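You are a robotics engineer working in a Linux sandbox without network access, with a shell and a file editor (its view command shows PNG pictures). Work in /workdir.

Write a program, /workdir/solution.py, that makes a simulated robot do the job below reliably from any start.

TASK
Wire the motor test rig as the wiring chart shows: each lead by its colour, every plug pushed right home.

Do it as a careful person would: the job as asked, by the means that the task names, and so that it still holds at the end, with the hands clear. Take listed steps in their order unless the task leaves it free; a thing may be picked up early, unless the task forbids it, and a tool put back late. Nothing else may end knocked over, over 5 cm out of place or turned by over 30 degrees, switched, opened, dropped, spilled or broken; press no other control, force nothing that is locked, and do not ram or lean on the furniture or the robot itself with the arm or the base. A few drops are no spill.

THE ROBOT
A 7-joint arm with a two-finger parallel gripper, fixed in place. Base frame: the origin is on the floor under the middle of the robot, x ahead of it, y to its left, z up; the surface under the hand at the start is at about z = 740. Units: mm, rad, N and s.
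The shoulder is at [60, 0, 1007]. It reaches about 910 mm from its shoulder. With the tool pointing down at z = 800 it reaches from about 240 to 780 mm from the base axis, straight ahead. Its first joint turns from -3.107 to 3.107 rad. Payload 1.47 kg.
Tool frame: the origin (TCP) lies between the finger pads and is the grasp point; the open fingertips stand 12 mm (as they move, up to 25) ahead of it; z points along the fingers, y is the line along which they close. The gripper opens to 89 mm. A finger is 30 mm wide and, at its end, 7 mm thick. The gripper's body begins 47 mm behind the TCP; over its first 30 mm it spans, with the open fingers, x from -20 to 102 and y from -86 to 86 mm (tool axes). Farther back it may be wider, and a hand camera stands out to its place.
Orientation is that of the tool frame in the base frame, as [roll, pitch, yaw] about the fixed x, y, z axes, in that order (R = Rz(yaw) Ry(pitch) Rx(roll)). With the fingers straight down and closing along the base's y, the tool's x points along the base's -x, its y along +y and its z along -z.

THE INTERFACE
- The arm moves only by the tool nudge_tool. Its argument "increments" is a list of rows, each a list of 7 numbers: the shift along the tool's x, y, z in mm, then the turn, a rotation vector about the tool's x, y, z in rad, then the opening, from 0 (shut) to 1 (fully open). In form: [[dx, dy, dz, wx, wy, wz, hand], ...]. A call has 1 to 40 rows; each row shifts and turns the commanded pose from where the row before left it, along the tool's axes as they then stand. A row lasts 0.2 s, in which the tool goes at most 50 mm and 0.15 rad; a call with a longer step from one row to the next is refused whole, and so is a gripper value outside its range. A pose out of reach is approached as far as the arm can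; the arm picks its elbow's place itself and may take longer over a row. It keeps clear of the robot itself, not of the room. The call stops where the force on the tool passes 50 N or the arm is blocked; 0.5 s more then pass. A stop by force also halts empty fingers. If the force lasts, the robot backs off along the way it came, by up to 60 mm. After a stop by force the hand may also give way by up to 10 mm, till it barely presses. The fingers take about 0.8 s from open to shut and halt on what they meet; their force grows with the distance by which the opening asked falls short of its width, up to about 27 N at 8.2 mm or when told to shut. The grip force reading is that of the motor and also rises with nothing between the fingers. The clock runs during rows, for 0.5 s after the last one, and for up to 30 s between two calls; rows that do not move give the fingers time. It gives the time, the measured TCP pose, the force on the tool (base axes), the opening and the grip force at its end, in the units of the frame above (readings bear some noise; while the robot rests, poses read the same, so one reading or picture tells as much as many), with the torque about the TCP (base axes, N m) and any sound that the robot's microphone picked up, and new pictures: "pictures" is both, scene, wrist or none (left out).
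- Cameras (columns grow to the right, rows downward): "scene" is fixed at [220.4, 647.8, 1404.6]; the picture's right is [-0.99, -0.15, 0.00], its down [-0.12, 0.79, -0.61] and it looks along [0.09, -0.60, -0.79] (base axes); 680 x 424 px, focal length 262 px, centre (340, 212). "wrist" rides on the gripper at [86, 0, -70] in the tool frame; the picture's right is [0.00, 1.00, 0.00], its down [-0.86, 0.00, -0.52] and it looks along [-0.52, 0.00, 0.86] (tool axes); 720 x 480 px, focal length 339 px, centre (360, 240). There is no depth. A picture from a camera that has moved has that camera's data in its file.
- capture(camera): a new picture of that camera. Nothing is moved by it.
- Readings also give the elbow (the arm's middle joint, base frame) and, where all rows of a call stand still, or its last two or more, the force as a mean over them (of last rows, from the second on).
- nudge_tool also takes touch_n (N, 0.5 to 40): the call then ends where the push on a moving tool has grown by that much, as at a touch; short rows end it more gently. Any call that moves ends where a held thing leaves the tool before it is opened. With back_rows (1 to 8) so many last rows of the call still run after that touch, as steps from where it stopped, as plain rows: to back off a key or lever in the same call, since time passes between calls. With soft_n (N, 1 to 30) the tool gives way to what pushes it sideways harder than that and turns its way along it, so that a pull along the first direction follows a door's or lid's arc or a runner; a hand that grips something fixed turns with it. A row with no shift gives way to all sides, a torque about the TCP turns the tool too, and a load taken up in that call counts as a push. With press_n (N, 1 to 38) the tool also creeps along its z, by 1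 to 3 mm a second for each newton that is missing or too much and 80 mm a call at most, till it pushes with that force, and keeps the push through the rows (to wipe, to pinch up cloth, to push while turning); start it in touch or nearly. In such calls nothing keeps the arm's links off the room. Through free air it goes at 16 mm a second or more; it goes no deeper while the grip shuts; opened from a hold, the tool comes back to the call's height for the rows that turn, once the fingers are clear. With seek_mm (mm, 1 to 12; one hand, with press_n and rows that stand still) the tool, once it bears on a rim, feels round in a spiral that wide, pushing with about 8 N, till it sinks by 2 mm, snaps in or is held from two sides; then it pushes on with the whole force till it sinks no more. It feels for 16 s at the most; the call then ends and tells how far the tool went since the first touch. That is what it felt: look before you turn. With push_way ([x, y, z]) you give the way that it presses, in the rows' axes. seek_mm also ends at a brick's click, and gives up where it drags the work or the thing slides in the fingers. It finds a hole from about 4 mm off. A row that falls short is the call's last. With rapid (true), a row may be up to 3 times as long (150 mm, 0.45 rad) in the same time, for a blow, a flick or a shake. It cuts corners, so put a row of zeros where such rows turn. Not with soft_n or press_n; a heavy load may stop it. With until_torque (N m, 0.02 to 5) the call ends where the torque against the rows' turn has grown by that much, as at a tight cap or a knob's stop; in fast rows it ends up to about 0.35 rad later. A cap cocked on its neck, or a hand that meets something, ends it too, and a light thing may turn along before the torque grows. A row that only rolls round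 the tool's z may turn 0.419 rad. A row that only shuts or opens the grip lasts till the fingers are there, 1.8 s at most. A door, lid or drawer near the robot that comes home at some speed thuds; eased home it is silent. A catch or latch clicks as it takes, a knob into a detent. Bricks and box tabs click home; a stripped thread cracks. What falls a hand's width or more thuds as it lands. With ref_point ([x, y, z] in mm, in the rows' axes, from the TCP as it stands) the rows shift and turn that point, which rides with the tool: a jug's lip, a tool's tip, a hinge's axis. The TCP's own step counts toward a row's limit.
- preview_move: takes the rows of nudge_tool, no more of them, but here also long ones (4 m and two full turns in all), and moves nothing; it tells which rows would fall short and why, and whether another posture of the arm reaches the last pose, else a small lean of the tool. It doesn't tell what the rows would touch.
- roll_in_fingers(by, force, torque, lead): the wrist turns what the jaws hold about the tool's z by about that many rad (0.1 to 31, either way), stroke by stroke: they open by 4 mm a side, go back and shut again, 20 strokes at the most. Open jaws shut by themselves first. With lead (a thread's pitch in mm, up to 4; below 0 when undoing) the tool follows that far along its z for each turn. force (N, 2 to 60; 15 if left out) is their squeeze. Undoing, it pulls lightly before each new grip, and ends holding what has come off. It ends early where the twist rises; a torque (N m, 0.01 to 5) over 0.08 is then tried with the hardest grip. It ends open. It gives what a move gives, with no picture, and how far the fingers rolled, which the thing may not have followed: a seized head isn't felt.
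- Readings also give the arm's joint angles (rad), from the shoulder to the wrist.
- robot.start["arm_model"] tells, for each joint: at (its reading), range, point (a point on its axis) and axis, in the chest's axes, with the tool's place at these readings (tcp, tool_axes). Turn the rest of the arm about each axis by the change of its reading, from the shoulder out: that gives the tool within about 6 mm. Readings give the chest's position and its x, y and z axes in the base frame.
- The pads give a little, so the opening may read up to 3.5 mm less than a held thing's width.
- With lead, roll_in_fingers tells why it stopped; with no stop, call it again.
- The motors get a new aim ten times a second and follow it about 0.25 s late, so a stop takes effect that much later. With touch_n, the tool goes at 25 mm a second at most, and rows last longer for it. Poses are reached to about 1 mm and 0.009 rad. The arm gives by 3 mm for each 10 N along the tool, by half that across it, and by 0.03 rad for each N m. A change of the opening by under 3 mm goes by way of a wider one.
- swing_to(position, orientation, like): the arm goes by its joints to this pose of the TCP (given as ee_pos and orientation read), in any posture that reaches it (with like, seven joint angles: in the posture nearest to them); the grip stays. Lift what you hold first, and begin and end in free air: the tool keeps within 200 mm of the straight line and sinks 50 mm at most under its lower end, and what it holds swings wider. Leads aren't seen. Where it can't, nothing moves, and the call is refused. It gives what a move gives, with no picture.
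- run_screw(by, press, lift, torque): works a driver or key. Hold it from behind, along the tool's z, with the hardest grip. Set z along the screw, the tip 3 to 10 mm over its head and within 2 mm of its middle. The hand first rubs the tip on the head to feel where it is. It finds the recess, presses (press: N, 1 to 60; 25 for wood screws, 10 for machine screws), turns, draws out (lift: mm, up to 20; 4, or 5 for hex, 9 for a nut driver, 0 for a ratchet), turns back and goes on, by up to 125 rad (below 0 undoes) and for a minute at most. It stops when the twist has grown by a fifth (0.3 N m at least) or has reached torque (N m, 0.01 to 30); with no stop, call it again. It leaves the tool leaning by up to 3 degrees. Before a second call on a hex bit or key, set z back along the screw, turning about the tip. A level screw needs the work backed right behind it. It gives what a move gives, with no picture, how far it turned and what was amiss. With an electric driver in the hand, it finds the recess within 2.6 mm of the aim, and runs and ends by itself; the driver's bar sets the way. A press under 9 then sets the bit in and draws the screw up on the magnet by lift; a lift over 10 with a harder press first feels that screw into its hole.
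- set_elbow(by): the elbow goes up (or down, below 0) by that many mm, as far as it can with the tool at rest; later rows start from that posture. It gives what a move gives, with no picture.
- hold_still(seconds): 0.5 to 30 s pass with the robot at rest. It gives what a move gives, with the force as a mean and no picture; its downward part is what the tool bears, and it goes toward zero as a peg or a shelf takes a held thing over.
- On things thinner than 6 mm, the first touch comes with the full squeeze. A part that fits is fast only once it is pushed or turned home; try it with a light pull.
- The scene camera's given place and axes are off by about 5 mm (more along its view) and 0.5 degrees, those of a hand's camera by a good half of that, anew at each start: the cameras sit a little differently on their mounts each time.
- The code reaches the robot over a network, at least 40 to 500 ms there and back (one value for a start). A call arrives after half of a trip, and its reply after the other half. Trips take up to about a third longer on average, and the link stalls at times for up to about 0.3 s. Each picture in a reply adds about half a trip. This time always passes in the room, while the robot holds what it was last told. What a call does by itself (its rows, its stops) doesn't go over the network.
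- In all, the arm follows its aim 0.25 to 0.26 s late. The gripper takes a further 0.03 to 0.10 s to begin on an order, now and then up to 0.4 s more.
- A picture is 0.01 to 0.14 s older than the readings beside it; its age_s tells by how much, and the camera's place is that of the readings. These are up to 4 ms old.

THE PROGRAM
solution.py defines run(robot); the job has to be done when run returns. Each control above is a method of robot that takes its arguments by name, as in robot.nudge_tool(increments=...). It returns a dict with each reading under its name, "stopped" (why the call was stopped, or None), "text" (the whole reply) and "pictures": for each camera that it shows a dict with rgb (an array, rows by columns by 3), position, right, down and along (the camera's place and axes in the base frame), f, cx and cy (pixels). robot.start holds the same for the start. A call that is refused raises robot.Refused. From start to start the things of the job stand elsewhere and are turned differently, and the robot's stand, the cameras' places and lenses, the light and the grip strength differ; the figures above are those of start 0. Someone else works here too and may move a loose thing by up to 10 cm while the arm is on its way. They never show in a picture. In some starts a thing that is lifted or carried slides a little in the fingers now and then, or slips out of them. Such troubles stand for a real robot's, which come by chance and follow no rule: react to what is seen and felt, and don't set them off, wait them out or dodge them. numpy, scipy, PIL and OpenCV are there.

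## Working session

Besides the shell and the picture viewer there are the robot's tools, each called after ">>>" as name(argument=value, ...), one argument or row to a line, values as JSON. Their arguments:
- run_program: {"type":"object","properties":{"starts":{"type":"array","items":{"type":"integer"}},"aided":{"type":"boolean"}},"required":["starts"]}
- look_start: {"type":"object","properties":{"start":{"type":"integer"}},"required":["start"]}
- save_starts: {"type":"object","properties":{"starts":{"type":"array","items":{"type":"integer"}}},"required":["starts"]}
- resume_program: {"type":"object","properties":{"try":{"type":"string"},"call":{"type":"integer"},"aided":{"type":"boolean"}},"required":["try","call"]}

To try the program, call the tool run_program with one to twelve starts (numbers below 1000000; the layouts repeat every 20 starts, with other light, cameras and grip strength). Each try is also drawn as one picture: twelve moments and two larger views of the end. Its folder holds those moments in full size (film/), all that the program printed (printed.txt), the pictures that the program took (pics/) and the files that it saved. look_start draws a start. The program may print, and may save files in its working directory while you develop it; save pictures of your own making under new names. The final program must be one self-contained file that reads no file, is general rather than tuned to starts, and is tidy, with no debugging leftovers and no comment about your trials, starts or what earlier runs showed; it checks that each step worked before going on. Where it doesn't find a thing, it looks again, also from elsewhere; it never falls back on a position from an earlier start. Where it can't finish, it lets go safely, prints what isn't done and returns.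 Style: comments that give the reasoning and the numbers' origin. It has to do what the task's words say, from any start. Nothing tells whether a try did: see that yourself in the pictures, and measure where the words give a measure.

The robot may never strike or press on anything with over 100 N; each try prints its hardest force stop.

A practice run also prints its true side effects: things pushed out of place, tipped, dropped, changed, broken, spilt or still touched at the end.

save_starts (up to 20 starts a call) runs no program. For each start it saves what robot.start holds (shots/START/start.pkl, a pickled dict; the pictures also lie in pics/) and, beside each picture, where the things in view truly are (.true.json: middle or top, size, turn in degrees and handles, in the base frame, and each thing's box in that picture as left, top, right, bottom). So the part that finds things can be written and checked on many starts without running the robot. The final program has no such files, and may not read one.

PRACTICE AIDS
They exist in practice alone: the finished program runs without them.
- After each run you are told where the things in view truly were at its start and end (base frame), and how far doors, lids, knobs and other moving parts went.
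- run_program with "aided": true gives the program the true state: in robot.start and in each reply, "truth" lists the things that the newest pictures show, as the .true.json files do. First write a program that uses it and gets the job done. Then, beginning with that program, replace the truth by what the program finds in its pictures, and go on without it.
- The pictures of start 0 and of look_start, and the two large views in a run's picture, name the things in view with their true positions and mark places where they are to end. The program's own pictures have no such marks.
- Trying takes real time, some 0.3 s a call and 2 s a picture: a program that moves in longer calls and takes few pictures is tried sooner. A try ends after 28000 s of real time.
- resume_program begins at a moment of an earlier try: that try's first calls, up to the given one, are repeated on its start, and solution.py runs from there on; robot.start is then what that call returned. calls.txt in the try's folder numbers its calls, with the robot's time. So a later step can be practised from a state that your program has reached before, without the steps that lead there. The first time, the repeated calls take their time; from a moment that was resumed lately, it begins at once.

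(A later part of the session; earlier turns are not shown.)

```bash
cd /workdir && ls && cat b.sh && cat src/a_base.py
```

```text
an1.py
an10.py
an11.py
an12.py
an13.py
an14.py
an2.py
an3.py
an4.py
an5.py
an6.py
an7.py
an8.py
an9.py
b.sh
devlib.py
ev.py
ex1.py
ex2.py
ex3.py
lib.py
mont.py
overview.py
pics
runs
shots
solution.py
src
start0
tl.py
v2_dev.py
cat src/a_base.py src/b_plug.py src/c_main.py src/dev.py "$@" > solution.py
(cat src/a_base.py src/b_plug.py src/c_main.py; echo "def log(*a): pass") > lib.py
python3 -m pyflakes solution.py 2>/dev/null || python3 -c "import ast;ast.parse(open('solution.py').read())"
"""Wire the motor test rig as its chart shows.

The board is found in the scene picture, the sockets and the chart with the hand
camera. Then each plug is looked for, picked up, checked in the fingers, pushed
home and checked again.

Rig frame: origin in the middle of the socket row, u to the right along the row,
v into the modules' fronts, w up. Plug frame: origin in the middle of the plug's
body, y along the pin, z up when it lies flat. Units: mm, rad, N.
"""
import cv2
import numpy as np
from scipy.ndimage import gaussian_filter1d, map_coordinates
from scipy.optimize import least_squares
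from scipy.spatial.transform import Rotation

# The robot, from its description.
SHOULDER = np.array([60.0, 0.0, 1007.0])
FULL_OPENING = 89.0
TABLE_Z = 740.0
FINGER_HALF_WIDTH = 15.0
FINGER_TIP = 25.3            # ahead of the TCP when nearly shut (25 by the description)

# The rig's make, measured in hand-camera pictures.
BOARD_SIZE = (720.0, 320.0)
BOARD_THICKNESS = 12.0
BOARD_V = -75.0              # the board's middle, before the modules' fronts
BOARD_W = -42.0              # the board's top, under the sockets
SOCKET_U = np.array([78.0 * m + s for m in range(-2, 3) for s in (-19.0, 19.0)])
SOCKET_RADIUS = 7.0          # of the dark disc round each hole
LABEL_W = 22.0               # the middle of the lettering over each socket
LABEL_HALF_SIZE = (16.0, 14.0)
CHART_V, CHART_W = 148.0, 127.0   # about where the chart's row of dots stands
CHART_LEAN = 0.25
CHART_PITCH = 40.0           # from dot to dot

# A plug's make, measured likewise.
BODY = np.array([6.0, 14.0, 6.0])   # half sizes
BODY_ROUNDING = 1.5
PIN_TIP = 28.0               # from the body's middle
PIN_LENGTH = PIN_TIP - BODY[1]

COLOURS = ('red', 'yellow', 'green', 'blue', 'black')
UP = np.array([0.0, 0.0, 1.0])


class Trouble(Exception):
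    """A step did not work; the message says what was seen."""


def turn(x=0.0, y=0.0, z=0.0):
    return Rotation.from_rotvec([x, y, z]).as_matrix()


def wrap(angle):
    return (angle + np.pi) % (2 * np.pi) - np.pi


class Frame:
    """A pose in the base frame. Calling it takes its own points to the base frame."""

    def __init__(self, origin, axes):
        self.origin = np.array(origin, float)
        self.axes = np.array(axes, float)

    def __call__(self, points):
        return self.origin + np.asarray(points, float) @ self.axes.T

    def __matmul__(self, inner):
        return Frame(self(inner.origin), self.axes @ inner.axes)

    def local(self, points):
        return (np.asarray(points, float) - self.origin) @ self.axes

    def inverse(self):
        return Frame(-self.origin @ self.axes, self.axes.T)

    def moved(self, step):
        """Shifted by step[:3] and turned by step[3:], both in its own axes."""
        return Frame(self(step[:3]), self.axes @ turn(*step[3:]))

    def step_to(self, goal):
        """The step that moved() needs to get there."""
        spin = Rotation.from_matrix(self.axes.T @ goal.axes).as_rotvec()
        return np.concatenate([self.local(goal.origin), spin])

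    def shifted(self, by):
        return Frame(self.origin + by, self.axes)

    @property
    def heading(self):
        """The turn about the vertical that takes the base's y to this frame's y."""
        return np.arctan2(-self.axes[0, 1], self.axes[1, 1])


def level(origin, heading):
    return Frame(origin, turn(z=heading))


def hand_pose(frame, point, tilt=0.0, yaw=0.0):
    """The tool at a point of the frame, fingers down and leaning by tilt toward the
    frame's y, the camera on the near side."""
    down = np.array([[0.0, -1.0, 0.0], [-1.0, 0.0, 0.0], [0.0, 0.0, -1.0]])
    return frame @ Frame(point, turn(z=yaw) @ turn(x=tilt) @ down)


def bearing(point):
    """The direction from the shoulder to the point, seen from above."""
    return np.arctan2(point[1] - SHOULDER[1], point[0] - SHOULDER[0])


def outward_pose(point, tilt=0.0, yaw=0.0):
    """The tool at a base point, facing away from the shoulder but for yaw."""
    return hand_pose(level(point, bearing(point) - np.pi / 2), [0, 0, 0], tilt, yaw)


# ---------------------------------------------------------------- pictures

class View:
    """A picture and the camera's pose, corrected by the error of its mount."""

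    def __init__(self, picture, mount=np.zeros(6)):
        self.rgb = picture['rgb'].astype(np.float32)
        self.grey = self.rgb.mean(axis=2)
        self.focal = picture['f']
        self.centre = np.array([picture['cx'], picture['cy']]) - 0.5
        self.given = Frame(picture['position'], np.column_stack(
            [picture['right'], picture['down'], picture['along']]))
        self.camera = self.given.moved(mount)

    def project(self, points, camera=None):
        local = (camera or self.camera).local(points)
        return local[..., :2] / np.maximum(local[..., 2:], 1e-3) * self.focal + self.centre

    def scale(self, point):
        """Pixels per mm at that point."""
        return self.focal / self.camera.local(point)[..., 2]

    def shows(self, points, margin=3):
        pixels = self.project(points)
        size = np.array(self.grey.shape[::-1])
        return np.all((pixels >= margin) & (pixels < size - 1 - margin), axis=-1)

    def sample(self, image, grid):
        """The image's values at a grid of base points; zero outside the picture."""
        pixels = np.clip(self.project(grid), -9, 9999).astype(np.float32)
        return cv2.remap(image, pixels[..., 0], pixels[..., 1], cv2.INTER_LINEAR)


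def plane_grid(frame, xs, ys, second_axis):
    """Base points of a grid along the frame's x and one other of its axes."""
    return (frame.origin + xs[None, :, None] * frame.axes[:, 0]
            + ys[:, None, None] * frame.axes[:, second_axis])


def pick(image, pixels):
    return map_coordinates(image, [pixels[..., 1], pixels[..., 0]], order=1, mode='nearest')


def find_board(view):
    """Rough rig frame from the pale board on the darker table, or None."""
    red, green, blue = np.moveaxis(view.rgb, 2, 0)
    # The board has about twice the green-minus-blue of the table; the cap keeps
    # yellow things from counting for more than the board does.
    wood = np.clip(green - blue, 0, 70) * (red > green)
    layers = np.dstack([wood, np.ones_like(wood)])
    cell = 8.0
    across, ahead = np.arange(-1100, 1100, cell), np.arange(-50, 1150, cell)

    def box(image, grow):
        size = tuple(int((s + 2 * grow) / cell) | 1 for s in BOARD_SIZE)
        return cv2.boxFilter(image, -1, size, normalize=False, borderType=cv2.BORDER_CONSTANT)

    def mean(sums):
        return sums[..., 0] / np.maximum(sums[..., 1], 1)

    best, found = 6.0, None      # a board in plain view scores over 11
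    for heading in np.radians(np.arange(-180, 180, 2.0)):
        frame = level([0, 0, TABLE_Z + BOARD_THICKNESS], heading)
        grid = plane_grid(frame, across, ahead, 1)
        top = view.sample(layers, grid)
        whole = box(top, 0)
        rim, round_it = whole - box(top, -32), box(top, 32) - whole
        seen = np.maximum(whole[..., 1], 0) * cell ** 2 / np.prod(BOARD_SIZE)
        score = (np.minimum(mean(whole), mean(rim)) - mean(round_it)) * np.sqrt(seen)
        # The rig stands within reach and faces the robot.
        score[(np.hypot(grid[..., 0], grid[..., 1]) > 950) | (ahead[:, None] < 200)] = 0
        at = np.unravel_index(score.argmax(), score.shape)
        if score[at] > best:
            best, found = score[at], level(level(grid[at], heading)([0, -BOARD_V, -BOARD_W]), heading)
    return found


def socket_template(step):
    """A socket: black hole, bright rim, dark disc, on a pale front."""
    span = np.arange(-9.5, 9.5 + step / 2, step)
    radius = np.hypot(*np.meshgrid(span, span))
    look = np.select([radius < 2.2, radius < 3.0, radius < SOCKET_RADIUS], [-0.3, 0.4, 0.0], 1.0)
    return cv2.GaussianBlur(look.astype(np.float32), (0, 0), 0.6 / step)


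def align_front(view, rig, marks):
    """Search round a rough rig frame for the one at which the marks match best.

    A mark is (template at 1 mm a pixel, u, w). Returns the frame and the mean match.
    """
    us, ws = np.arange(-260.0, 261.0), np.arange(-45.0, 61.0)
    shifts = np.arange(-45.0, 46.0)
    best = (-1.0, rig)
    for dv in np.arange(-42.0, 43.0, 3.0):
        for dyaw in np.radians(np.arange(-8.0, 8.1, 1.0)):
            frame = rig.moved([0, dv, 0, 0, 0, dyaw])
            front = view.sample(view.grey, plane_grid(frame, us, ws, 2))
            total = np.zeros((7, len(shifts)))
            for template, u, w in marks:
                rows, cols = template.shape
                top = int(round(w - ws[0])) - rows // 2 - 3
                left = int(round(u - us[0] + shifts[0])) - cols // 2
                total += cv2.matchTemplate(front[top:top + rows + 6, left:left + cols + len(shifts) - 1],
                                           template, cv2.TM_CCOEFF_NORMED)
            row, col = np.unravel_index(total.argmax(), total.shape)
            score = total[row, col] / len(marks) - 0.005 * abs(row - 3)
            if score > best[0]:
                best = (score, frame.moved([shifts[col], 0, 0, 0, 0, 0]))
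    return best[1], best[0]


def see_socket(view, rig, index):
    """(view, place on the rig, pixel) of an empty socket's disc, or None if it isn't in plain view."""
    step = 0.25
    frame = rig.moved([SOCKET_U[index], 0, 0, 0, 0, 0])
    span = np.arange(-15.5, 15.6, step)      # the template's 9.5 and 6 to search in
    if not view.shows(frame([[-9, 0, -9], [9, 0, -9], [-9, 0, 9], [9, 0, 9]])).all():
        return None
    front = view.sample(view.grey, plane_grid(frame, span, span, 2))
    match = cv2.matchTemplate(front, socket_template(step), cv2.TM_CCOEFF_NORMED)
    if match.max() < 0.75:
        return None
    centre = np.array(np.unravel_index(match.argmax(), match.shape)[::-1]) + 9.5 / step
    # Fit a circle to the disc's edge, found along 32 spokes.
    angles = np.arange(32) * np.pi / 16
    spokes = np.column_stack([np.cos(angles), np.sin(angles)])
    radii = np.arange(SOCKET_RADIUS - 2.2, SOCKET_RADIUS + 2.2, step / 2) / step
    for _ in range(2):
        rise = np.diff(pick(front, centre + spokes[:, None] * radii[:, None]), axis=1)
        weight = np.maximum(rise, 1e-3) ** 2
        edge = weight @ (radii[1:] - 0.25) / weight.sum(axis=1)
        terms = np.column_stack([spokes, np.ones(32)])
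        circle = np.linalg.lstsq(terms, edge, rcond=None)[0]
        centre = centre + circle[:2]
    if np.std(edge - terms @ circle) * step > 0.3 or abs(circle[2] * step - SOCKET_RADIUS) > 0.6:
        return None
    u, w = span[0] + centre * step
    return view, [SOCKET_U[index], 0, 0], view.project(frame([u, 0, w]))


def label_picture(view, rig, index, step, margin=0.0):
    """The lettering over a socket, seen squarely."""
    frame = rig.moved([SOCKET_U[index], 0, LABEL_W, 0, 0, 0])
    us, ws = (np.arange(-half - margin, half + margin + step / 2, step) for half in LABEL_HALF_SIZE)
    return view.sample(view.grey, plane_grid(frame, us, ws, 2))


def see_label(view, rig, index, template):
    """Like see_socket, for the lettering, which no plug hides. The template has 4 pixels a mm."""
    step, search = 0.25, 5.0
    match = cv2.matchTemplate(label_picture(view, rig, index, step, search), template, cv2.TM_CCOEFF_NORMED)
    w, u = np.array(np.unravel_index(match.argmax(), match.shape)) * step - search
    if match.max() < 0.8 or max(abs(u), abs(w)) >= search:
        return None
    place = np.array([SOCKET_U[index], 0, LABEL_W])
    return view, place, view.project(rig(place + [u, 0, w]))


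def adjust(sightings, rig, freedom):
    """The rig frame and the camera mount's error that explain the sightings, and the misfit in pixels.

    freedom says how far these may be off: the rig's u, v, w and heading, and the mount's six numbers.
    """
    def frame_of(x):
        return rig.moved([x[0], x[1], x[2], 0, 0, x[3]])

    def misfit(scaled):
        x = scaled * freedom
        frame = frame_of(x)
        errors = [view.project(frame(place), view.camera.moved(x[4:])) - pixel
                  for view, place, pixel in sightings]
        return np.concatenate(errors + [0.2 * scaled])       # a sighting is good to 0.2 px

    fit = least_squares(misfit, np.zeros(10), loss='soft_l1', f_scale=0.3, x_scale='jac')
    x = fit.x * freedom
    return frame_of(x), x[4:], np.sqrt(np.mean(fit.fun[:-10] ** 2))


# ---------------------------------------------------------------- the arm

class Arm:
    """Moves given as poses in the base frame. tool is the measured pose, aim the commanded one."""

    def __init__(self, robot):
        self.robot = robot
        self.opening = FULL_OPENING
        self.heard = ''
        self.note(robot.start)
        self.aim = self.tool

    def note(self, reply):
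        self.reply = reply
        self.tool = Frame(reply['ee_pos'], Rotation.from_euler('xyz', reply['orientation']).as_matrix())
        self.width = reply['gripper_width']
        self.force = np.array(reply.get('mean force', reply['contact_force']), float)
        self.heard += str(reply.get('heard', ''))

    @property
    def side(self):
        return 1 if self.reply['joint angles'][6] < 0 else -1

    def rows(self, goals, step, turn_step=0.12):
        """Rows of at most step mm that lead from the aim straight through the poses."""
        rows = []
        for start, goal in zip([self.aim, *goals], goals):
            way, spin = np.split(start.step_to(goal), 2)
            count = int(max(1, np.ceil(np.linalg.norm(way) / step), np.ceil(np.linalg.norm(spin) / turn_step)))
            rows += [[*(way / count @ turn(*(spin * i / count))), *(spin / count)] for i in range(count)]
        return rows

    def increments(self, rows):
        return [[*map(float, row), self.opening / FULL_OPENING] for row in rows]

    def send(self, rows, picture=False, **options):
        """Run the rows and two of rest, 40 to a call. Returns why they ended early, or None."""
        rows = rows + [np.zeros(6)] * 2
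        for first in range(0, len(rows), 40):
            batch = rows[first:first + 40]
            if picture and first + 40 >= len(rows):
                options['pictures'] = 'wrist'
            self.note(self.robot.nudge_tool(increments=self.increments(batch), **options))
            if self.reply['stopped'] or 'out of reach' in self.reply['text']:
                self.aim = self.tool
                return self.reply['stopped'] or 'a pose was out of reach'
            for row in batch:
                self.aim = self.aim.moved(row)
        return None

    def go(self, *goals, step=30.0, picture=False, **options):
        """Pass through the poses in free air and come to rest at the last."""
        ended = self.send(self.rows(goals, step), picture, **options)
        if ended:
            raise Trouble(ended)
        # In free air a gap between aim and tool is half chance (about 0.5 mm) and half an
        # error in the aim's book-keeping since the last stop. A wide gap is all error.
        gap = self.aim.step_to(self.tool)
        self.aim = self.aim.moved(gap * (1.0 if np.linalg.norm(gap[:3]) > 2 else 0.4))
        if np.linalg.norm(gap[:3]) > 10 or np.linalg.norm(gap[3:]) > 0.06:
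            raise Trouble('the arm fell short of a pose')

    def grip(self, opening, picture=False):
        self.opening = opening
        return self.send([np.zeros(6)], picture)

    def reaches(self, *goals):
        """Whether the arm can pass through the poses as it stands, with 0.1 rad of roll to spare."""
        goals = [goal.moved([0, 0, 0, 0, 0, -0.1 * self.side]) for goal in goals]
        reply = self.robot.preview_move(increments=self.increments(self.rows(goals, 150.0, 0.5)[:40]))
        return 'fall short' not in reply['text']

    def swing(self, goal, side):
        """Go to the pose with the elbow out to one side (+1 right, -1 left, 0 up).

        With the camera toward the robot, joint 7 stands near its end at +-pi. An elbow
        to the right gives it room at -pi, one to the left at +pi.
        """
        for out in (side, 0.6 * side, 0.2 * side):
            like = [bearing(goal.origin) - 0.9 * out, 0.55, 1.1 * out, 1.6, -0.5 * out, 1.4, -2.7 * side]
            try:
                self.note(self.robot.swing_to(
                    position=goal.origin.tolist(),
                    orientation=Rotation.from_matrix(goal.axes).as_euler('xyz').tolist(),
                    like=[float(angle) for angle in like]))
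                break
            except self.robot.Refused:
                continue
        else:
            raise Trouble('the arm found no way to another posture')
        if self.reply['stopped']:
            self.aim = self.tool
            raise Trouble(self.reply['stopped'])
        self.aim = goal
        # An upper arm (297 mm) that stands nearly upright would tip over backward as the
        # hand comes nearer, so it is leant out to 0.55 rad.
        lean = self.reply['joint angles'][1]
        if side and lean < 0.45:
            self.note(self.robot.set_elbow(by=float(297 * (np.cos(0.55) - np.cos(lean)))))

    def change_side(self, point):
        """Swing by way of the upright elbow, which keeps the tool near the point all along."""
        other = -self.side
        self.swing(outward_pose(point, yaw=np.pi), 0)
        self.swing(outward_pose(point, yaw=-0.3 * other), other)
```

```bash
cd /workdir && cat src/b_plug.py
```

```text
def balance_of(view, rig):
    """Factors per channel that give the board one standard colour, whatever the light."""
    board = rig.moved([0, BOARD_V, BOARD_W, 0, 0, 0])
    grid = plane_grid(board, np.arange(-300.0, 300, 6), np.arange(-120.0, 50, 6), 1)
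    colours = view.sample(view.rgb, grid)[view.shows(grid)]
    return (np.array([170.0, 130.0, 82.0]) / np.median(colours, axis=0)).astype(np.float32)


def has_colour(rgb, colour):
    """Which of these balanced pixels have a lead's colour.

    Log ratios don't change with shade. As (red/green, green/blue) they are about:
    board (0.3, 0.4), red (1.1, 0.2), yellow (0.3, 1.5), green (-0.7, 0.7),
    blue (-0.4, -0.5), black (0.15, 0.2). The limits lie half way between.
    """
    logs = np.log(rgb + 8)
    warm, sunny = logs[..., 0] - logs[..., 1], logs[..., 1] - logs[..., 2]
    if colour == 'red':
        return warm > 0.7
    if colour == 'yellow':
        return (sunny > 0.95) & (warm > -0.1) & (warm < 0.6)
    if colour == 'green':
        return (warm < -0.25) & (sunny > 0.3)
    if colour == 'blue':
        return (warm < 0.0) & (sunny < -0.22)
    return ((rgb.max(axis=-1) < 90) & (rgb[..., 0] - rgb[..., 2] < 26)
            & (warm > -0.2) & (warm < 0.4) & (sunny > -0.2))


def read_chart(view, rig, balance):
    """{colour: (left socket, right socket)} from the chart's row of ten dots, or None.

    The chart draws the modules and their sockets in the rig's own order, and each
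    dot has the colour of the lead that goes there.
    """
    sheet = rig.moved([0, CHART_V, CHART_W, -CHART_LEAN, 0, 0])
    us, ws = np.arange(-340.0, 341.0), np.arange(-90.0, 91.0)
    flat = view.sample(view.rgb * balance, plane_grid(sheet, us, ws, 2))
    radius = np.hypot(*np.mgrid[-13:14, -13:14])

    def mean_over(image, where):
        return cv2.filter2D(image, -1, (where / where.sum()).astype(np.float32))

    # A dot (radius 8) is of one colour inside and unlike the paper round it.
    inside = mean_over(flat, radius < 5)
    spread = np.sqrt(np.maximum(mean_over(flat ** 2, radius < 5) - inside ** 2, 0).sum(axis=2))
    contrast = np.linalg.norm(inside - mean_over(flat, (radius > 10.5) & (radius < 13)), axis=2)
    dot = np.clip(contrast - 2.5 * spread, 0, 70)
    places = np.arange(10) - 4.5
    rows, cols = np.mgrid[20:len(ws) - 20, 215:len(us) - 215]
    best, dots = 0.0, None
    for pitch in CHART_PITCH * np.arange(0.86, 1.14, 0.01):
        for slope in np.arange(-0.08, 0.081, 0.02):
            across = np.round(places * pitch).astype(int)
            rise = np.round(places * pitch * slope).astype(int)
            total = sum(dot[rows + r, cols + c] for r, c in zip(rise, across))
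            at = np.unravel_index(total.argmax(), total.shape)
            if total[at] > best:
                best, dots = total[at], (rows[at] + rise, cols[at] + across)
    if dots is None or dot[dots].min() < 10:
        return None
    chart = {colour: tuple(map(int, np.flatnonzero(has_colour(inside[dots], colour))))
             for colour in COLOURS}
    if any(len(ends) != 2 for ends in chart.values()) or len(set(sum(chart.values(), ()))) != 10:
        return None
    return chart


def hand_mask(view, tool, opening):
    """Pixels that the fingers and their links may cover, with 2 mm to spare."""
    mask = np.zeros(view.grey.shape, np.uint8)
    gap = opening / 2
    for side in (-1, 1):
        for part in ([(gap - 2, FINGER_TIP + 2), (gap + 11, FINGER_TIP + 2), (gap + 18, -20), (gap - 2, -20)],
                     [(gap - 2, -8), (gap + 22, -8), (gap + 45, -47), (gap - 2, -47)]):
            points = [(x, side * y, z) for x in (-20, 19) for y, z in part]
            pixels = np.round(view.project(tool(points))).astype(np.int32)
            cv2.fillConvexPoly(mask, cv2.convexHull(pixels), 1)
    return mask > 0


def body_outline(view, plug):
    """Points (plug frame) along the body's outline in the picture, with outward normals.

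    A rounded box is a smaller box grown by the rounding, so the points lie on that
    smaller box. Those behind the boot and cable are left out.
    """
    signs = np.array([[x, y, z] for x in (-1, 1) for y in (-1, 1) for z in (-1, 1)])
    corners = signs * (BODY - BODY_ROUNDING)
    pixels = view.project(plug(corners))
    hull = cv2.convexHull(pixels.astype(np.float32), returnPoints=False).ravel()
    points, normals = [], []
    for a, b in zip(hull, np.roll(hull, -1)):
        along = pixels[b] - pixels[a]
        normal = np.array([along[1], -along[0]]) / max(np.linalg.norm(along), 1e-6)
        normal *= np.sign(normal @ (pixels[a] - pixels.mean(axis=0)))
        count = int(np.linalg.norm(along) / view.scale(plug.origin) / 1.2)
        for share in (np.arange(count) + 0.5) / max(count, 1):
            points.append(corners[a] + share * (corners[b] - corners[a]))
            normals.append(normal)
    points, normals = np.array(points), np.array(normals)
    tail = view.project(plug([[0, y, 0] for y in np.arange(-BODY[1], -40, -1.0)]))
    edge = view.project(plug(points)) + normals * BODY_ROUNDING * view.scale(plug.origin)
    clear = np.linalg.norm(edge[:, None] - tail, axis=2).min(axis=1) > 4.5 * view.scale(plug.origin)
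    return points[clear], normals[clear]


def body_edges(view, mask, plug, reach):
    """Where the outline truly runs: the sharpest step out of the plug's colour near each point."""
    points, normals = body_outline(view, plug)
    scale = view.scale(plug.origin)
    offsets = np.arange(-reach * scale - 2, reach * scale + 2.1, 0.5)
    lines = ((view.project(plug(points)) + normals * BODY_ROUNDING * scale)[:, None]
             + normals[:, None] * offsets[:, None])
    colours = np.stack([pick(view.rgb[..., channel], lines) for channel in range(3)], axis=-1)
    step = np.linalg.norm(gaussian_filter1d(colours, 1.5, axis=1, order=1), axis=2)
    within = pick(mask, lines)
    strength = step[:, 4:-4] * np.maximum(within[:, :-8] - within[:, 8:], 0)
    at = strength.argmax(axis=1) + 4
    near = np.abs(np.arange(len(offsets)) - at[:, None]) <= 3
    weight = near * step ** 2 + 1e-9
    pixels = (weight[..., None] * lines).sum(axis=1) / weight.sum(axis=1, keepdims=True)
    found = (strength.max(axis=1) > 1.0) & view.shows(plug(points), 8)
    return points[found], normals[found], pixels[found], len(points)


def fit_plug(sights, plug, freedom):
    """Fit a plug's pose to its outline in one or more (view, colour mask).

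    freedom says how far each of the pose's six numbers may be off (0 holds it).
    Returns the pose and the share of the outline that lies on a real edge.
    """
    freedom = np.array(freedom, float)
    start, x = plug, np.zeros(6)
    for reach in (4.0, 2.5, 1.5):
        edges = [(view, *body_edges(view, mask, plug, reach)) for view, mask in sights]
        if sum(len(edge[1]) for edge in edges) < 12:
            return plug, 0.0

        def misfit(x):
            pose = start.moved(x * freedom)
            gaps = [((view.project(pose(points)) - pixels) * normals).sum(axis=1)
                    / view.scale(pose.origin) + BODY_ROUNDING
                    for view, points, normals, pixels, _ in edges]
            return np.concatenate(gaps + [0.3 * x])

        fit = least_squares(misfit, x, loss='cauchy', f_scale=0.4, diff_step=None, max_nfev=30)
        x = fit.x
        plug = start.moved(x * freedom)
    return plug, np.sum(np.abs(fit.fun[:-6]) < 0.7) / sum(edge[4] for edge in edges)


def tail_evidence(view, mask, plug):
    """Near 1 where the lead's colour goes on behind the body and not before it."""
    axis = np.array([[0, y, 0] for y in np.arange(22.0, 32.0)])
    return (pick(mask, view.project(plug(-axis))).mean()
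            - pick(mask, view.project(plug(axis))).mean())


def lying_plugs(view, mask, rig):
    """Poses of the plugs of the mask's colour that lie on the board, the clearest first."""
    cell = 1.5
    floor = rig.moved([0, 0, BOARD_W + BODY[2], 0, 0, 0])
    us, vs = np.arange(-460, 460, cell), np.arange(-330, 110, cell)
    top = view.sample(mask, plane_grid(floor, us, vs, 1))
    top[np.ix_(vs > -2, np.abs(us) < SOCKET_U[-1] + 60)] = 0      # the modules
    span = np.arange(-22, 23) * cell
    headings = np.radians(np.arange(0, 360, 15))
    scores = []
    for heading in headings:
        x = span[None, :] * np.cos(heading) + span[:, None] * np.sin(heading)
        y = span[:, None] * np.cos(heading) - span[None, :] * np.sin(heading)
        body = (np.abs(x) < 5.5) & (np.abs(y) < 14)
        tail = (np.abs(x) < 2) & (y < -15) & (y > -31)
        beside = (np.abs(x) < 15) & (np.abs(y) < 27) & ((np.abs(x) > 9.5) | (y > 20))
        kernel = 0.8 * body / body.sum() + 0.2 * tail / tail.sum() - beside / beside.sum()
        scores.append(cv2.filter2D(top, -1, kernel.astype(np.float32)))
    score, best_heading = np.max(scores, axis=0), np.argmax(scores, axis=0)
    plugs = []
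    for _ in range(6):
        row, col = np.unravel_index(score.argmax(), score.shape)
        if score[row, col] < 0.55:       # a bare cable scores about 0.5
            break
        heading = headings[best_heading[row, col]]
        cv2.circle(score, (int(col), int(row)), int(11 / cell), 0, -1)
        guess = floor.moved([us[col], vs[row], 0, 0, 0, heading])
        plug, quality = fit_plug([(view, mask)], guess, [4, 4, 0, 0, 0, 0.3])
        evidence = tail_evidence(view, mask, plug)
        if evidence < 0:
            plug = plug.moved([0, 0, 0, 0, 0, np.pi])
        if quality > 0.45:
            plugs.append((quality + 0.3 * abs(evidence), plug))
    distinct = []
    for _, plug in sorted(plugs, key=lambda entry: -entry[0]):
        if not any(np.all(np.abs(other.local(plug.origin))[:2] < [9, 27]) for other in distinct):
            distinct.append(plug)
    return distinct


def lead_place(view, mask, rig):
    """About where along the board (u) a lead lies."""
    board = rig.moved([0, BOARD_V, BOARD_W, 0, 0, 0])
    us = np.arange(-340.0, 340, 2)
    amount = view.sample(mask, plane_grid(board, us, np.arange(-140.0, 40, 2), 1)).sum(axis=0)
    return us[gaussian_filter1d(amount, 25).argmax()]


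def in_socket(rig, socket, depth):
    """The pose of a plug in line with a socket, its pin's tip that deep in."""
    return rig.moved([SOCKET_U[socket], depth - PIN_TIP, 0, 0, 0, 0])


def seen_depth(view, mask, rig, socket):
    """How deep the pin of a plug of the mask's colour is in the socket, or None if none is seen there."""
    fits = [fit_plug([(view, mask)], in_socket(rig, socket, depth), [0.5, 3, 0.3, 0.02, 0.1, 0.02])
            for depth in (PIN_LENGTH, PIN_LENGTH - 4, PIN_LENGTH - 8)]
    plug, quality = max(fits, key=lambda fit: fit[1])
    log('    seen', socket, rig.local(plug([0, PIN_TIP, 0]))[1], quality)
    return rig.local(plug([0, PIN_TIP, 0]))[1] if quality > 0.45 else None
```

```bash
cd /workdir && cat src/c_main.py; cat src/dev.py; cat src/t_off.py
```

```text
# ---------------------------------------------------------------- the job

PICK_OPENING = 28.0          # 8 mm to spare on each side of a plug
RELEASE_OPENING = 22.0       # clears the plugs next door, 38 mm off
TRAVEL_W = 85.0              # the TCP's height at which the fingers pass over all wiring
CARRY_W = 34.0               # a carried plug's height, clear of the plugs that are in
SEATING_FORCE = 12.5         # the socket's spring takes 8 N; the loose rig slides at about 16


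def tilt_for(*points):
    """The lean that the tool needs to reach these points.

    Upright it reaches about 720 mm from the shoulder; from 670 on, the wrist
    (247 mm behind the TCP) is kept back so that the arm isn't stretched.
    """
    far = max(np.hypot(*(point - SHOULDER)[:2]) for point in points)
    return float(np.clip((far - 670) / 247, 0, 0.35))


def grasp_of(plug, tilt):
    """The tool's pose on a plug: the fingers end 4.5 mm short of its front and 1.8 mm of its underside."""
    ahead = BODY[1] - 4.5 - FINGER_TIP * np.sin(tilt) - FINGER_HALF_WIDTH * np.cos(tilt)
    above = -BODY[2] + 1.8 + FINGER_TIP * np.cos(tilt) + FINGER_HALF_WIDTH * np.sin(tilt)
    return hand_pose(plug, [0, ahead, above], tilt)


class Job:
    def __init__(self, robot):
        self.robot = robot
        self.arm = Arm(robot)
        self.mount = np.zeros(6)     # the hand camera's error
        self.rig = None
        self.labels = None           # templates of the lettering over the sockets
        self.balance = None
        self.chart = {}
        self.places = {}             # colour: u at which its loose plugs were last seen
        self.filled = set()
        self.grasp = None            # the tool's pose in the held plug's frame
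        self.trail = []              # poses that lead back to where that plug lay

    # ------------------------------------------------------------ looking

    def view(self):
        return View(self.arm.reply['pictures']['wrist'], self.mount)

    def look(self, *poses):
        self.get_ready(*poses)
        self.arm.go(*poses, picture=True)
        return self.view()

    def mask(self, view, colour):
        """The pixels of a lead's colour in the picture just taken."""
        mask = has_colour(view.rgb * self.balance, colour) & ~hand_mask(view, self.arm.tool, self.arm.width)
        return mask.astype(np.float32)

    def get_ready(self, *poses):
        """Change the arm's posture, high over the board, if it can't pass through the poses."""
        arm = self.arm
        if arm.reaches(*poses):
            return
        u, _, w = self.rig.local(arm.tool.origin)
        point = self.rig([np.clip(u, -150, 150), -140, max(w, 200)])
        arm.send(arm.rows([Frame(point, arm.aim.axes)], 30.0))
        if np.linalg.norm(arm.tool.origin - point) < 40:
            for _ in range(2):
                arm.change_side(point)
                if arm.reaches(*poses):
                    return
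        raise Trouble('no posture of the arm reaches there')

    def views_of_room(self):
        """The scene picture, then both cameras' pictures with the hand in other places."""
        yield View(self.robot.capture(camera='scene')['pictures']['scene'])
        for angle in (0.8, 0.0, -0.8, 1.6, -1.6):
            point = SHOULDER + [400 * np.cos(angle), 400 * np.sin(angle), 100]
            self.arm.swing(outward_pose(point, tilt=0.2, yaw=-0.2), 1)
            for camera in ('wrist', 'scene'):
                yield View(self.robot.capture(camera=camera)['pictures'][camera])

    def close_in(self, marks):
        """Bring a rough rig frame to within a few mm. Returns the views from above and from the front."""
        above = self.look(hand_pose(self.rig, [0, -130, 290]))
        self.rig = find_board(above) or self.rig
        front = self.look(hand_pose(self.rig, [0, -110, 130], tilt=0.55))
        rig, match = align_front(front, self.rig, marks)
        log('close_in', match)
        if match < 0.65:         # the right place matches by about 0.9
            raise Trouble("the modules' fronts were not found")
        self.rig = rig
        return above, front

    def survey(self):
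        """Find the rig and the camera mount's error from the sockets, seen from five sides."""
        arm = self.arm
        for view in self.views_of_room():
            self.rig = find_board(view)
            if self.rig is None:
                continue
            start = hand_pose(self.rig, [0, -130, 290])
            try:
                arm.swing(start, 1 if wrap(self.rig.heading + np.pi / 2 - bearing(start.origin)) < 0 else -1)
                above, front = self.close_in([(socket_template(1.0), u, 0) for u in SOCKET_U])
            except Trouble as trouble:
                print(f'Looking for the rig: {trouble}.')
                continue
            views = [front]
            for u, v, w, tilt, yaw in [(0, -75, 70, 0.35, 0), (0, -90, 70, 0, 0),
                                       (-50, -80, 90, 0.2, -0.7), (40, -80, 90, 0.3, 0.25)]:
                pose = hand_pose(self.rig, [u * arm.side, v, w], tilt, yaw * arm.side)
                if arm.reaches(pose):
                    views.append(self.look(pose))
            sightings = [seen for view in views for index in range(10)
                         if (seen := see_socket(view, self.rig, index))]
            if len(sightings) >= 15:
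                # The mount is off by about 3 mm (more along the view) and 0.005 rad.
                rig, mount, misfit = adjust(sightings, self.rig, [20, 20, 20, 0.05, 3, 3, 6, 0.005, 0.005, 0.005])
                log('rig', rig.origin, np.degrees(rig.heading), 'mount', mount[:3], mount[3:] * 1000, misfit, len(sightings), len(views))
                if misfit < 0.6:
                    break
            arm.go(start)
        else:
            raise Trouble('the rig was not found')
        self.rig, self.mount = rig, mount
        for view in (above, front):
            view.camera = view.given.moved(mount)
        self.labels = [label_picture(front, rig, index, 0.25) for index in range(10)]
        self.balance = balance_of(above, rig)
        self.places = {colour: lead_place(above, has_colour(above.rgb * self.balance, colour).astype(np.float32), rig)
                       for colour in COLOURS}
        log(self.places)

    def study_chart(self):
        """The open fingers cover a part of the chart, so there are several places to read it from."""
        for u, v, w, tilt in [(0, -100, 320, 0.35), (0, -90, 300, 0.6), (-50, -100, 340, 0.5), (50, -100, 340, 0.5)]:
            self.chart = read_chart(self.look(hand_pose(self.rig, [u, v, w], tilt)), self.rig, self.balance)
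            log(self.chart)
            if self.chart:
                return
        raise Trouble('the chart could not be read')

    def follow_rig(self, view):
        """Check by the lettering that the rig stands where it did, and follow a small shift."""
        sightings = [seen for index, template in enumerate(self.labels)
                     if (seen := see_label(view, self.rig, index, template))]
        if len(sightings) < 2:
            log('    labels', len(sightings))
            return False
        rig = adjust(sightings, self.rig, [5, 5, 0, 0.005] + [0] * 6)[0]
        place = np.mean([place for _, place, _ in sightings], axis=0)
        log('    labels', len(sightings), self.rig.local(rig(place)) - place)
        if np.linalg.norm(rig(place) - self.rig(place)) > 1.2:       # less is within the measure's error
            self.rig = rig
        return True

    def find_rig_again(self):
        _, front = self.close_in([(cv2.GaussianBlur(template, (0, 0), 2)[::4, ::4], u, LABEL_W)
                                  for template, u in zip(self.labels, SOCKET_U)])
        if not (self.follow_rig(front) and self.follow_rig(front)):
            raise Trouble('the rig has moved and was not found again')

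    def look_at_board(self, u):
        """A view of the board and the sockets round u, with the rig's place checked."""
        for _ in range(2):
            view = self.look(hand_pose(self.rig, [np.clip(u, -270, 270), -100, 130]))
            if self.follow_rig(view):
                return view
            self.find_rig_again()
        raise Trouble("the modules' lettering was not seen")

    # ------------------------------------------------------------ picking up

    def find_plugs(self, colour, count):
        """The lead's loose plugs: all of them if one view shows them, else as many as were seen."""
        found = []
        others = sorted(range(-260, 261, 130), key=lambda u: abs(u - self.places[colour]))
        for u, v in [(self.places[colour], -100)] + [(u, v) for v in (-100, -190) for u in others]:
            view = self.look_at_board(u) if v == -100 else self.look(hand_pose(self.rig, [u, v, 130]))
            plugs = lying_plugs(view, self.mask(view, colour), self.rig)
            log('plugs', colour, [(np.round(self.rig.local(p.origin), 1), round(np.degrees(wrap(p.heading - self.rig.heading)))) for p in plugs])
            truth(self, colour, 'wide')
            if len(plugs) >= count:
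                return plugs[:count]
            found = found or plugs
        if not found:
            raise Trouble('no loose plug was seen')
        return found

    def choose(self, colour):
        """The plug and socket to join next.

        The shortest way is best, unless it leads toward the lead's other plug: the cable
        would then hang over that plug, where the fingers have to go.
        """
        sockets = [socket for socket in self.chart[colour] if socket not in self.filled]
        plugs = self.find_plugs(colour, len(sockets))
        middle = self.places[colour] = np.mean([self.rig.local(plug.origin)[0] for plug in plugs])

        def cost(pair):
            u = self.rig.local(pair[0].origin)[0]
            way = SOCKET_U[pair[1]] - u
            return way * np.sign(middle - u) > 10, abs(way)

        return min([(plug, socket) for plug in plugs for socket in sockets], key=cost)

    def holding(self):
        """A plug's body is 12 mm wide; a cable alone, or a cable with it, reads 3 mm off or more."""
        return self.arm.opening == 0 and abs(self.arm.width - 2 * BODY[0]) < 1.5

    def lower_and_grip(self, goal):
        """Come straight down on a plug, feeling for things in the way, and shut the fingers."""
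        arm = self.arm
        arm.go(goal.shifted(12 * UP), step=5.0, touch_n=6)
        arm.go(goal, step=2.0, touch_n=6)
        if np.linalg.norm(arm.force) > 3:
            raise Trouble('something lies under the fingers')
        arm.grip(0, picture=DEV)
        if not self.holding():
            raise Trouble(f'the fingers shut to {arm.width} mm, which is no plug')

    def pick_up(self, colour, plug, socket):
        arm = self.arm
        tilt = tilt_for(plug.origin, self.rig([SOCKET_U[socket], -20, 0]))
        grasp, seated = grasp_of(plug, tilt), grasp_of(in_socket(self.rig, socket, PIN_LENGTH), tilt)
        self.get_ready(grasp.shifted(100 * UP), grasp, grasp.shifted(70 * UP), seated.shifted(CARRY_W * UP), seated)
        arm.go(grasp.shifted(100 * UP), grasp.shifted(55 * UP), picture=True)
        view = self.view()
        plug, quality = fit_plug([(view, self.mask(view, colour))], plug, [3, 3, 0, 0, 0, 0.2])
        log('close', self.rig.local(plug.origin), np.degrees(wrap(plug.heading - self.rig.heading)), quality)
        truth(self, colour, 'close')
        if quality < 0.6:
            raise Trouble('from close by, no plug was seen in that place')
        goal = grasp_of(plug, tilt)
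        self.lower_and_grip(goal)
        # The pads centre and square the plug; only its place along them is the arm's to miss.
        self.grasp = hand_pose(level([0, 0, 0], 0), plug.local(arm.tool.origin) * [0, 1, 1], tilt)
        log('held', self.grasp.origin)
        truth(self, colour, 'closed')
        self.trail = [goal]

    def put_back(self):
        """Lay a held plug down where it lay, which also squares it for the next grip."""
        while self.trail and self.arm.opening == 0 and self.arm.width > 2:
            pose = self.trail.pop()
            # Out of a socket it takes 8 N; nothing else should resist.
            if self.arm.send(self.arm.rows([pose], 5.0 if self.trail else 3.0), touch_n=12 if self.trail else 5):
                break
        self.trail = []

    def let_go(self, opening=RELEASE_OPENING):
        """Open and rise, the first 4 mm away from the modules, as the arm may be pressing on them."""
        arm = self.arm
        arm.grip(opening)
        back = arm.aim.shifted(-4 * self.rig.axes[:, 1] + 4 * UP)
        rise = max(0.0, TRAVEL_W - self.rig.local(back.origin)[2])
        arm.send(arm.rows([back, back.shifted(rise * UP)], 10.0))
        arm.opening = PICK_OPENING

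    # ------------------------------------------------------------ plugging in

    def tip(self, socket):
        """Where the held pin's tip is, from the socket's mouth (u, v, w); v is its depth."""
        plug = self.arm.tool @ self.grasp.inverse()
        return self.rig.local(plug([0, PIN_TIP, 0])) - [SOCKET_U[socket], 0, 0]

    def aim_at(self, socket, depth):
        return in_socket(self.rig, socket, depth) @ self.grasp

    def carry_to(self, pose, picture=False):
        """A snagged cable would drag the rig, so a held plug moves only while nothing pulls at it."""
        self.arm.go(pose, step=5.0, picture=picture, touch_n=8)
        if not self.holding():
            raise Trouble('the plug slipped out of the fingers')
        self.trail.append(pose)

    def carry(self, socket):
        self.carry_to(self.arm.aim.shifted((CARRY_W - BOARD_W - BODY[2]) * UP))
        self.carry_to(self.aim_at(socket, -20).shifted(CARRY_W * UP), picture=True)
        if not self.follow_rig(self.view()):
            raise Trouble('the rig is not where it was')
        self.carry_to(self.aim_at(socket, -12), picture=DEV)

    def enter(self, socket):
        """Put the pin's end into the hole. Its round tip finds the way from about 2 mm off."""
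        arm = self.arm
        arm.go(self.aim_at(socket, -5), step=3.0, touch_n=8)
        log('aim', self.tip(socket))
        arm.send(arm.rows([self.aim_at(socket, 6)], 1.0), touch_n=9)
        log('in', self.tip(socket), arm.force @ self.rig.axes)
        if self.tip(socket)[1] < 2 and self.holding():
            way = self.rig.axes[:, 1] @ arm.aim.axes
            arm.send([], press_n=9, seek_mm=7, push_way=way.tolist())
            arm.aim = arm.tool
            log('sought', self.tip(socket), arm.force @ self.rig.axes, arm.reply['text'][-200:])
        u, depth, w = self.tip(socket)
        if depth < 2 or not self.holding():
            raise Trouble('the pin did not go into the socket')
        # The hole shows where the tip truly is. A plug that has moved in the fingers has
        # turned about the middle of the pads, and it binds unless it is levelled again.
        if abs(w) > 0.6:
            pivot = level([0, -2, 0], 0)
            pitch = w / (PIN_TIP + 2)
            self.grasp = pivot @ Frame([0, 0, 0], turn(x=pitch)) @ pivot.inverse() @ self.grasp
            log('pitch', np.degrees(pitch), self.tip(socket))
        self.grasp = self.grasp.shifted([u, 0, 0])
        arm.send(arm.rows([self.aim_at(socket, depth + 1)], 1.0, 0.02), touch_n=9)

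    def push(self, socket):
        """Push till the plug stands firm. Returns whether it is then home."""
        arm = self.arm
        inward = self.rig.axes[:, 1]
        # The arm gives by about 2.5 mm under the socket's spring; the rest goes in steps of
        # 0.8 mm, each of which adds about 3 N once the plug stands.
        way = PIN_LENGTH + 2.5 - self.rig.local((arm.aim @ self.grasp.inverse())([0, PIN_TIP, 0]))[1]
        arm.send(arm.rows([arm.aim.shifted(way * inward)], 1.0), touch_n=13)
        for _ in range(12):
            log('home', self.tip(socket), arm.force @ self.rig.axes, arm.heard)
            snapped, depth = 'snap' in arm.heard, self.tip(socket)[1]
            if -arm.force @ inward > SEATING_FORCE or depth > PIN_LENGTH + (1.5 if snapped else 4):
                return snapped or depth > PIN_LENGTH - 1
            arm.send(arm.rows([arm.aim.shifted(0.8 * inward)], 1.0))
        return False

    def push_home(self, socket):
        """A plug that binds on the way is let go, so that it lines up in the hole, and gripped anew."""
        arm = self.arm
        for _ in range(4):
            if self.push(socket):
                return
            depth = self.tip(socket)[1]
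            if depth < 6 or not self.holding():
                break
            arm.grip(RELEASE_OPENING)
            plug = in_socket(self.rig, socket, depth)
            goal = grasp_of(plug, tilt_for(plug.origin))
            arm.go(goal, step=2.0, touch_n=8)
            arm.grip(0)
            self.grasp = plug.inverse() @ arm.tool
            log('regrip')
        raise Trouble('the plug did not go home')

    def wire_plug(self, colour):
        plug, socket = self.choose(colour)
        try:
            self.pick_up(colour, plug, socket)
            self.carry(socket)
            truth(self, colour, 'before')
            self.arm.heard = ''
            self.enter(socket)
            self.push_home(socket)
            self.filled.add(socket)
        except Trouble:
            self.put_back()
            raise
        finally:
            self.trail = []
            self.let_go()
        self.inspect(SOCKET_U[socket], [socket])

    def inspect(self, u, sockets):
        """Look at plugs that should be in. One that stands out is pushed again, one that is gone is due again."""
        view = self.look(hand_pose(self.rig, [u, -45, TRAVEL_W], tilt_for(self.rig([u, -20, 0]))))
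        self.follow_rig(view)
        depths = {socket: seen_depth(view, self.mask(view, colour), self.rig, socket)
                  for colour, ends in self.chart.items() for socket in ends if socket in sockets}
        for socket, depth in depths.items():
            truth(self, [c for c in COLOURS if socket in self.chart[c]][0], 'seated')

    def run(self):
        self.survey()
        self.study_chart()
        self.arm.opening = PICK_OPENING
        # From the middle outward, so that no cable hangs over a lead that still lies on the board.
        for colour in sorted(COLOURS, key=lambda colour: abs(self.places[colour])):
            for attempt in range(8):
                if set(self.chart[colour]) <= self.filled:
                    break
                try:
                    self.wire_plug(colour)
                except Trouble as trouble:
                    print(colour, round(self.arm.reply['time']), str(trouble)[:70])
                    log('TROUBLE', trouble)
        for u, sockets in ((-117, range(0, 4)), (0, range(4, 6)), (117, range(6, 10))):
            self.inspect(u, sockets)
        self.look(hand_pose(self.rig, [0, -130, 160], 0.2))
        print('filled', len(self.filled))


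def run(robot):
    Job(robot).run()


# ---- development only
import pickle as _pickle, time as _time, traceback as _tb
_LOG = open('log.txt', 'w')
def log(*a):
    print(*[np.round(x, 2) if isinstance(x, (np.ndarray, float, np.floating)) else x for x in a], file=_LOG, flush=True)
np.set_printoptions(suppress=True, linewidth=200)
class _Rec:
    def __init__(s, robot):
        s.r = robot; s.start = robot.start; s.Refused = robot.Refused; s.calls = []; s.truth = robot.start.get('truth')
        s.keep('start', {}, robot.start)
    def keep(s, name, kw, r):
        d = {k: v for k, v in r.items() if k != 'pictures'}
        d['pictures'] = {c: {**p, 'rgb': cv2.imencode('.png', p['rgb'])[1]} for c, p in (r.get('pictures') or {}).items()}
        s.calls.append((name, kw, d))
        if d['pictures'] and 'truth' in r: s.truth = r['truth']
    def __getattr__(s, name):
        def f(**kw):
            try: r = getattr(s.r, name)(**kw)
            except Exception as e:
                log('#', len(s.calls), name, 'EXC', e); raise
            s.keep(name, kw, r)
            if 'ee_pos' in r:
                log('#', len(s.calls) - 1, name[:5], 't', r['time'], len(kw.get('increments', [])), r['ee_pos'], 'F', r.get('mean force', r['contact_force']), 'w', r['gripper_width'], 'q', np.array(r['joint angles']), 'PIC' if r.get('pictures') else '', r.get('heard', ''), (r['stopped'] or '')[:70])
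            else: log('#', len(s.calls) - 1, name, r['text'][:200])
            return r
        return f
_run = run
def run(robot):
    global REC
    REC = _Rec(robot); t = _time.time()
    try: _run(REC)
    except Exception: log(_tb.format_exc()); print('CRASH', _tb.format_exc()[-300:])
    _pickle.dump(REC.calls, open('calls.pkl', 'wb'))
    log('real', _time.time() - t, 'cpu', _time.process_time())
DEV = True
def truth(job, colour, what):
    for t in REC.truth or []:
        if t['name'] == colour + ' test plug':
            log('    truth', what, job.rig.local(t['centre']), round(t['yaw'] - np.degrees(job.rig.heading)), t['tilt'], 'tool', job.arm.tool.local(t['centre']))
# deliberate in-hand errors: (dy, dz, pitch deg)
_ERR=[(0,0,4),(0,0,-4),(0,0,8),(0,0,-8),(0,3,0),(0,-4,0),(3,0,0),(-3,0,0),(0,0,12),(0,8,0)]+[(0,0,0)]*30
_pick=Job.pick_up
def _pick2(self,*a):
    _pick(self,*a)
    e=_ERR.pop(0); log('ERR',e)
    p=level([0,-2,0],0)
    self.grasp=(p@Frame([0,e[0],e[1]],turn(x=np.radians(e[2])))@p.inverse())@self.grasp
Job.pick_up=_pick2
```

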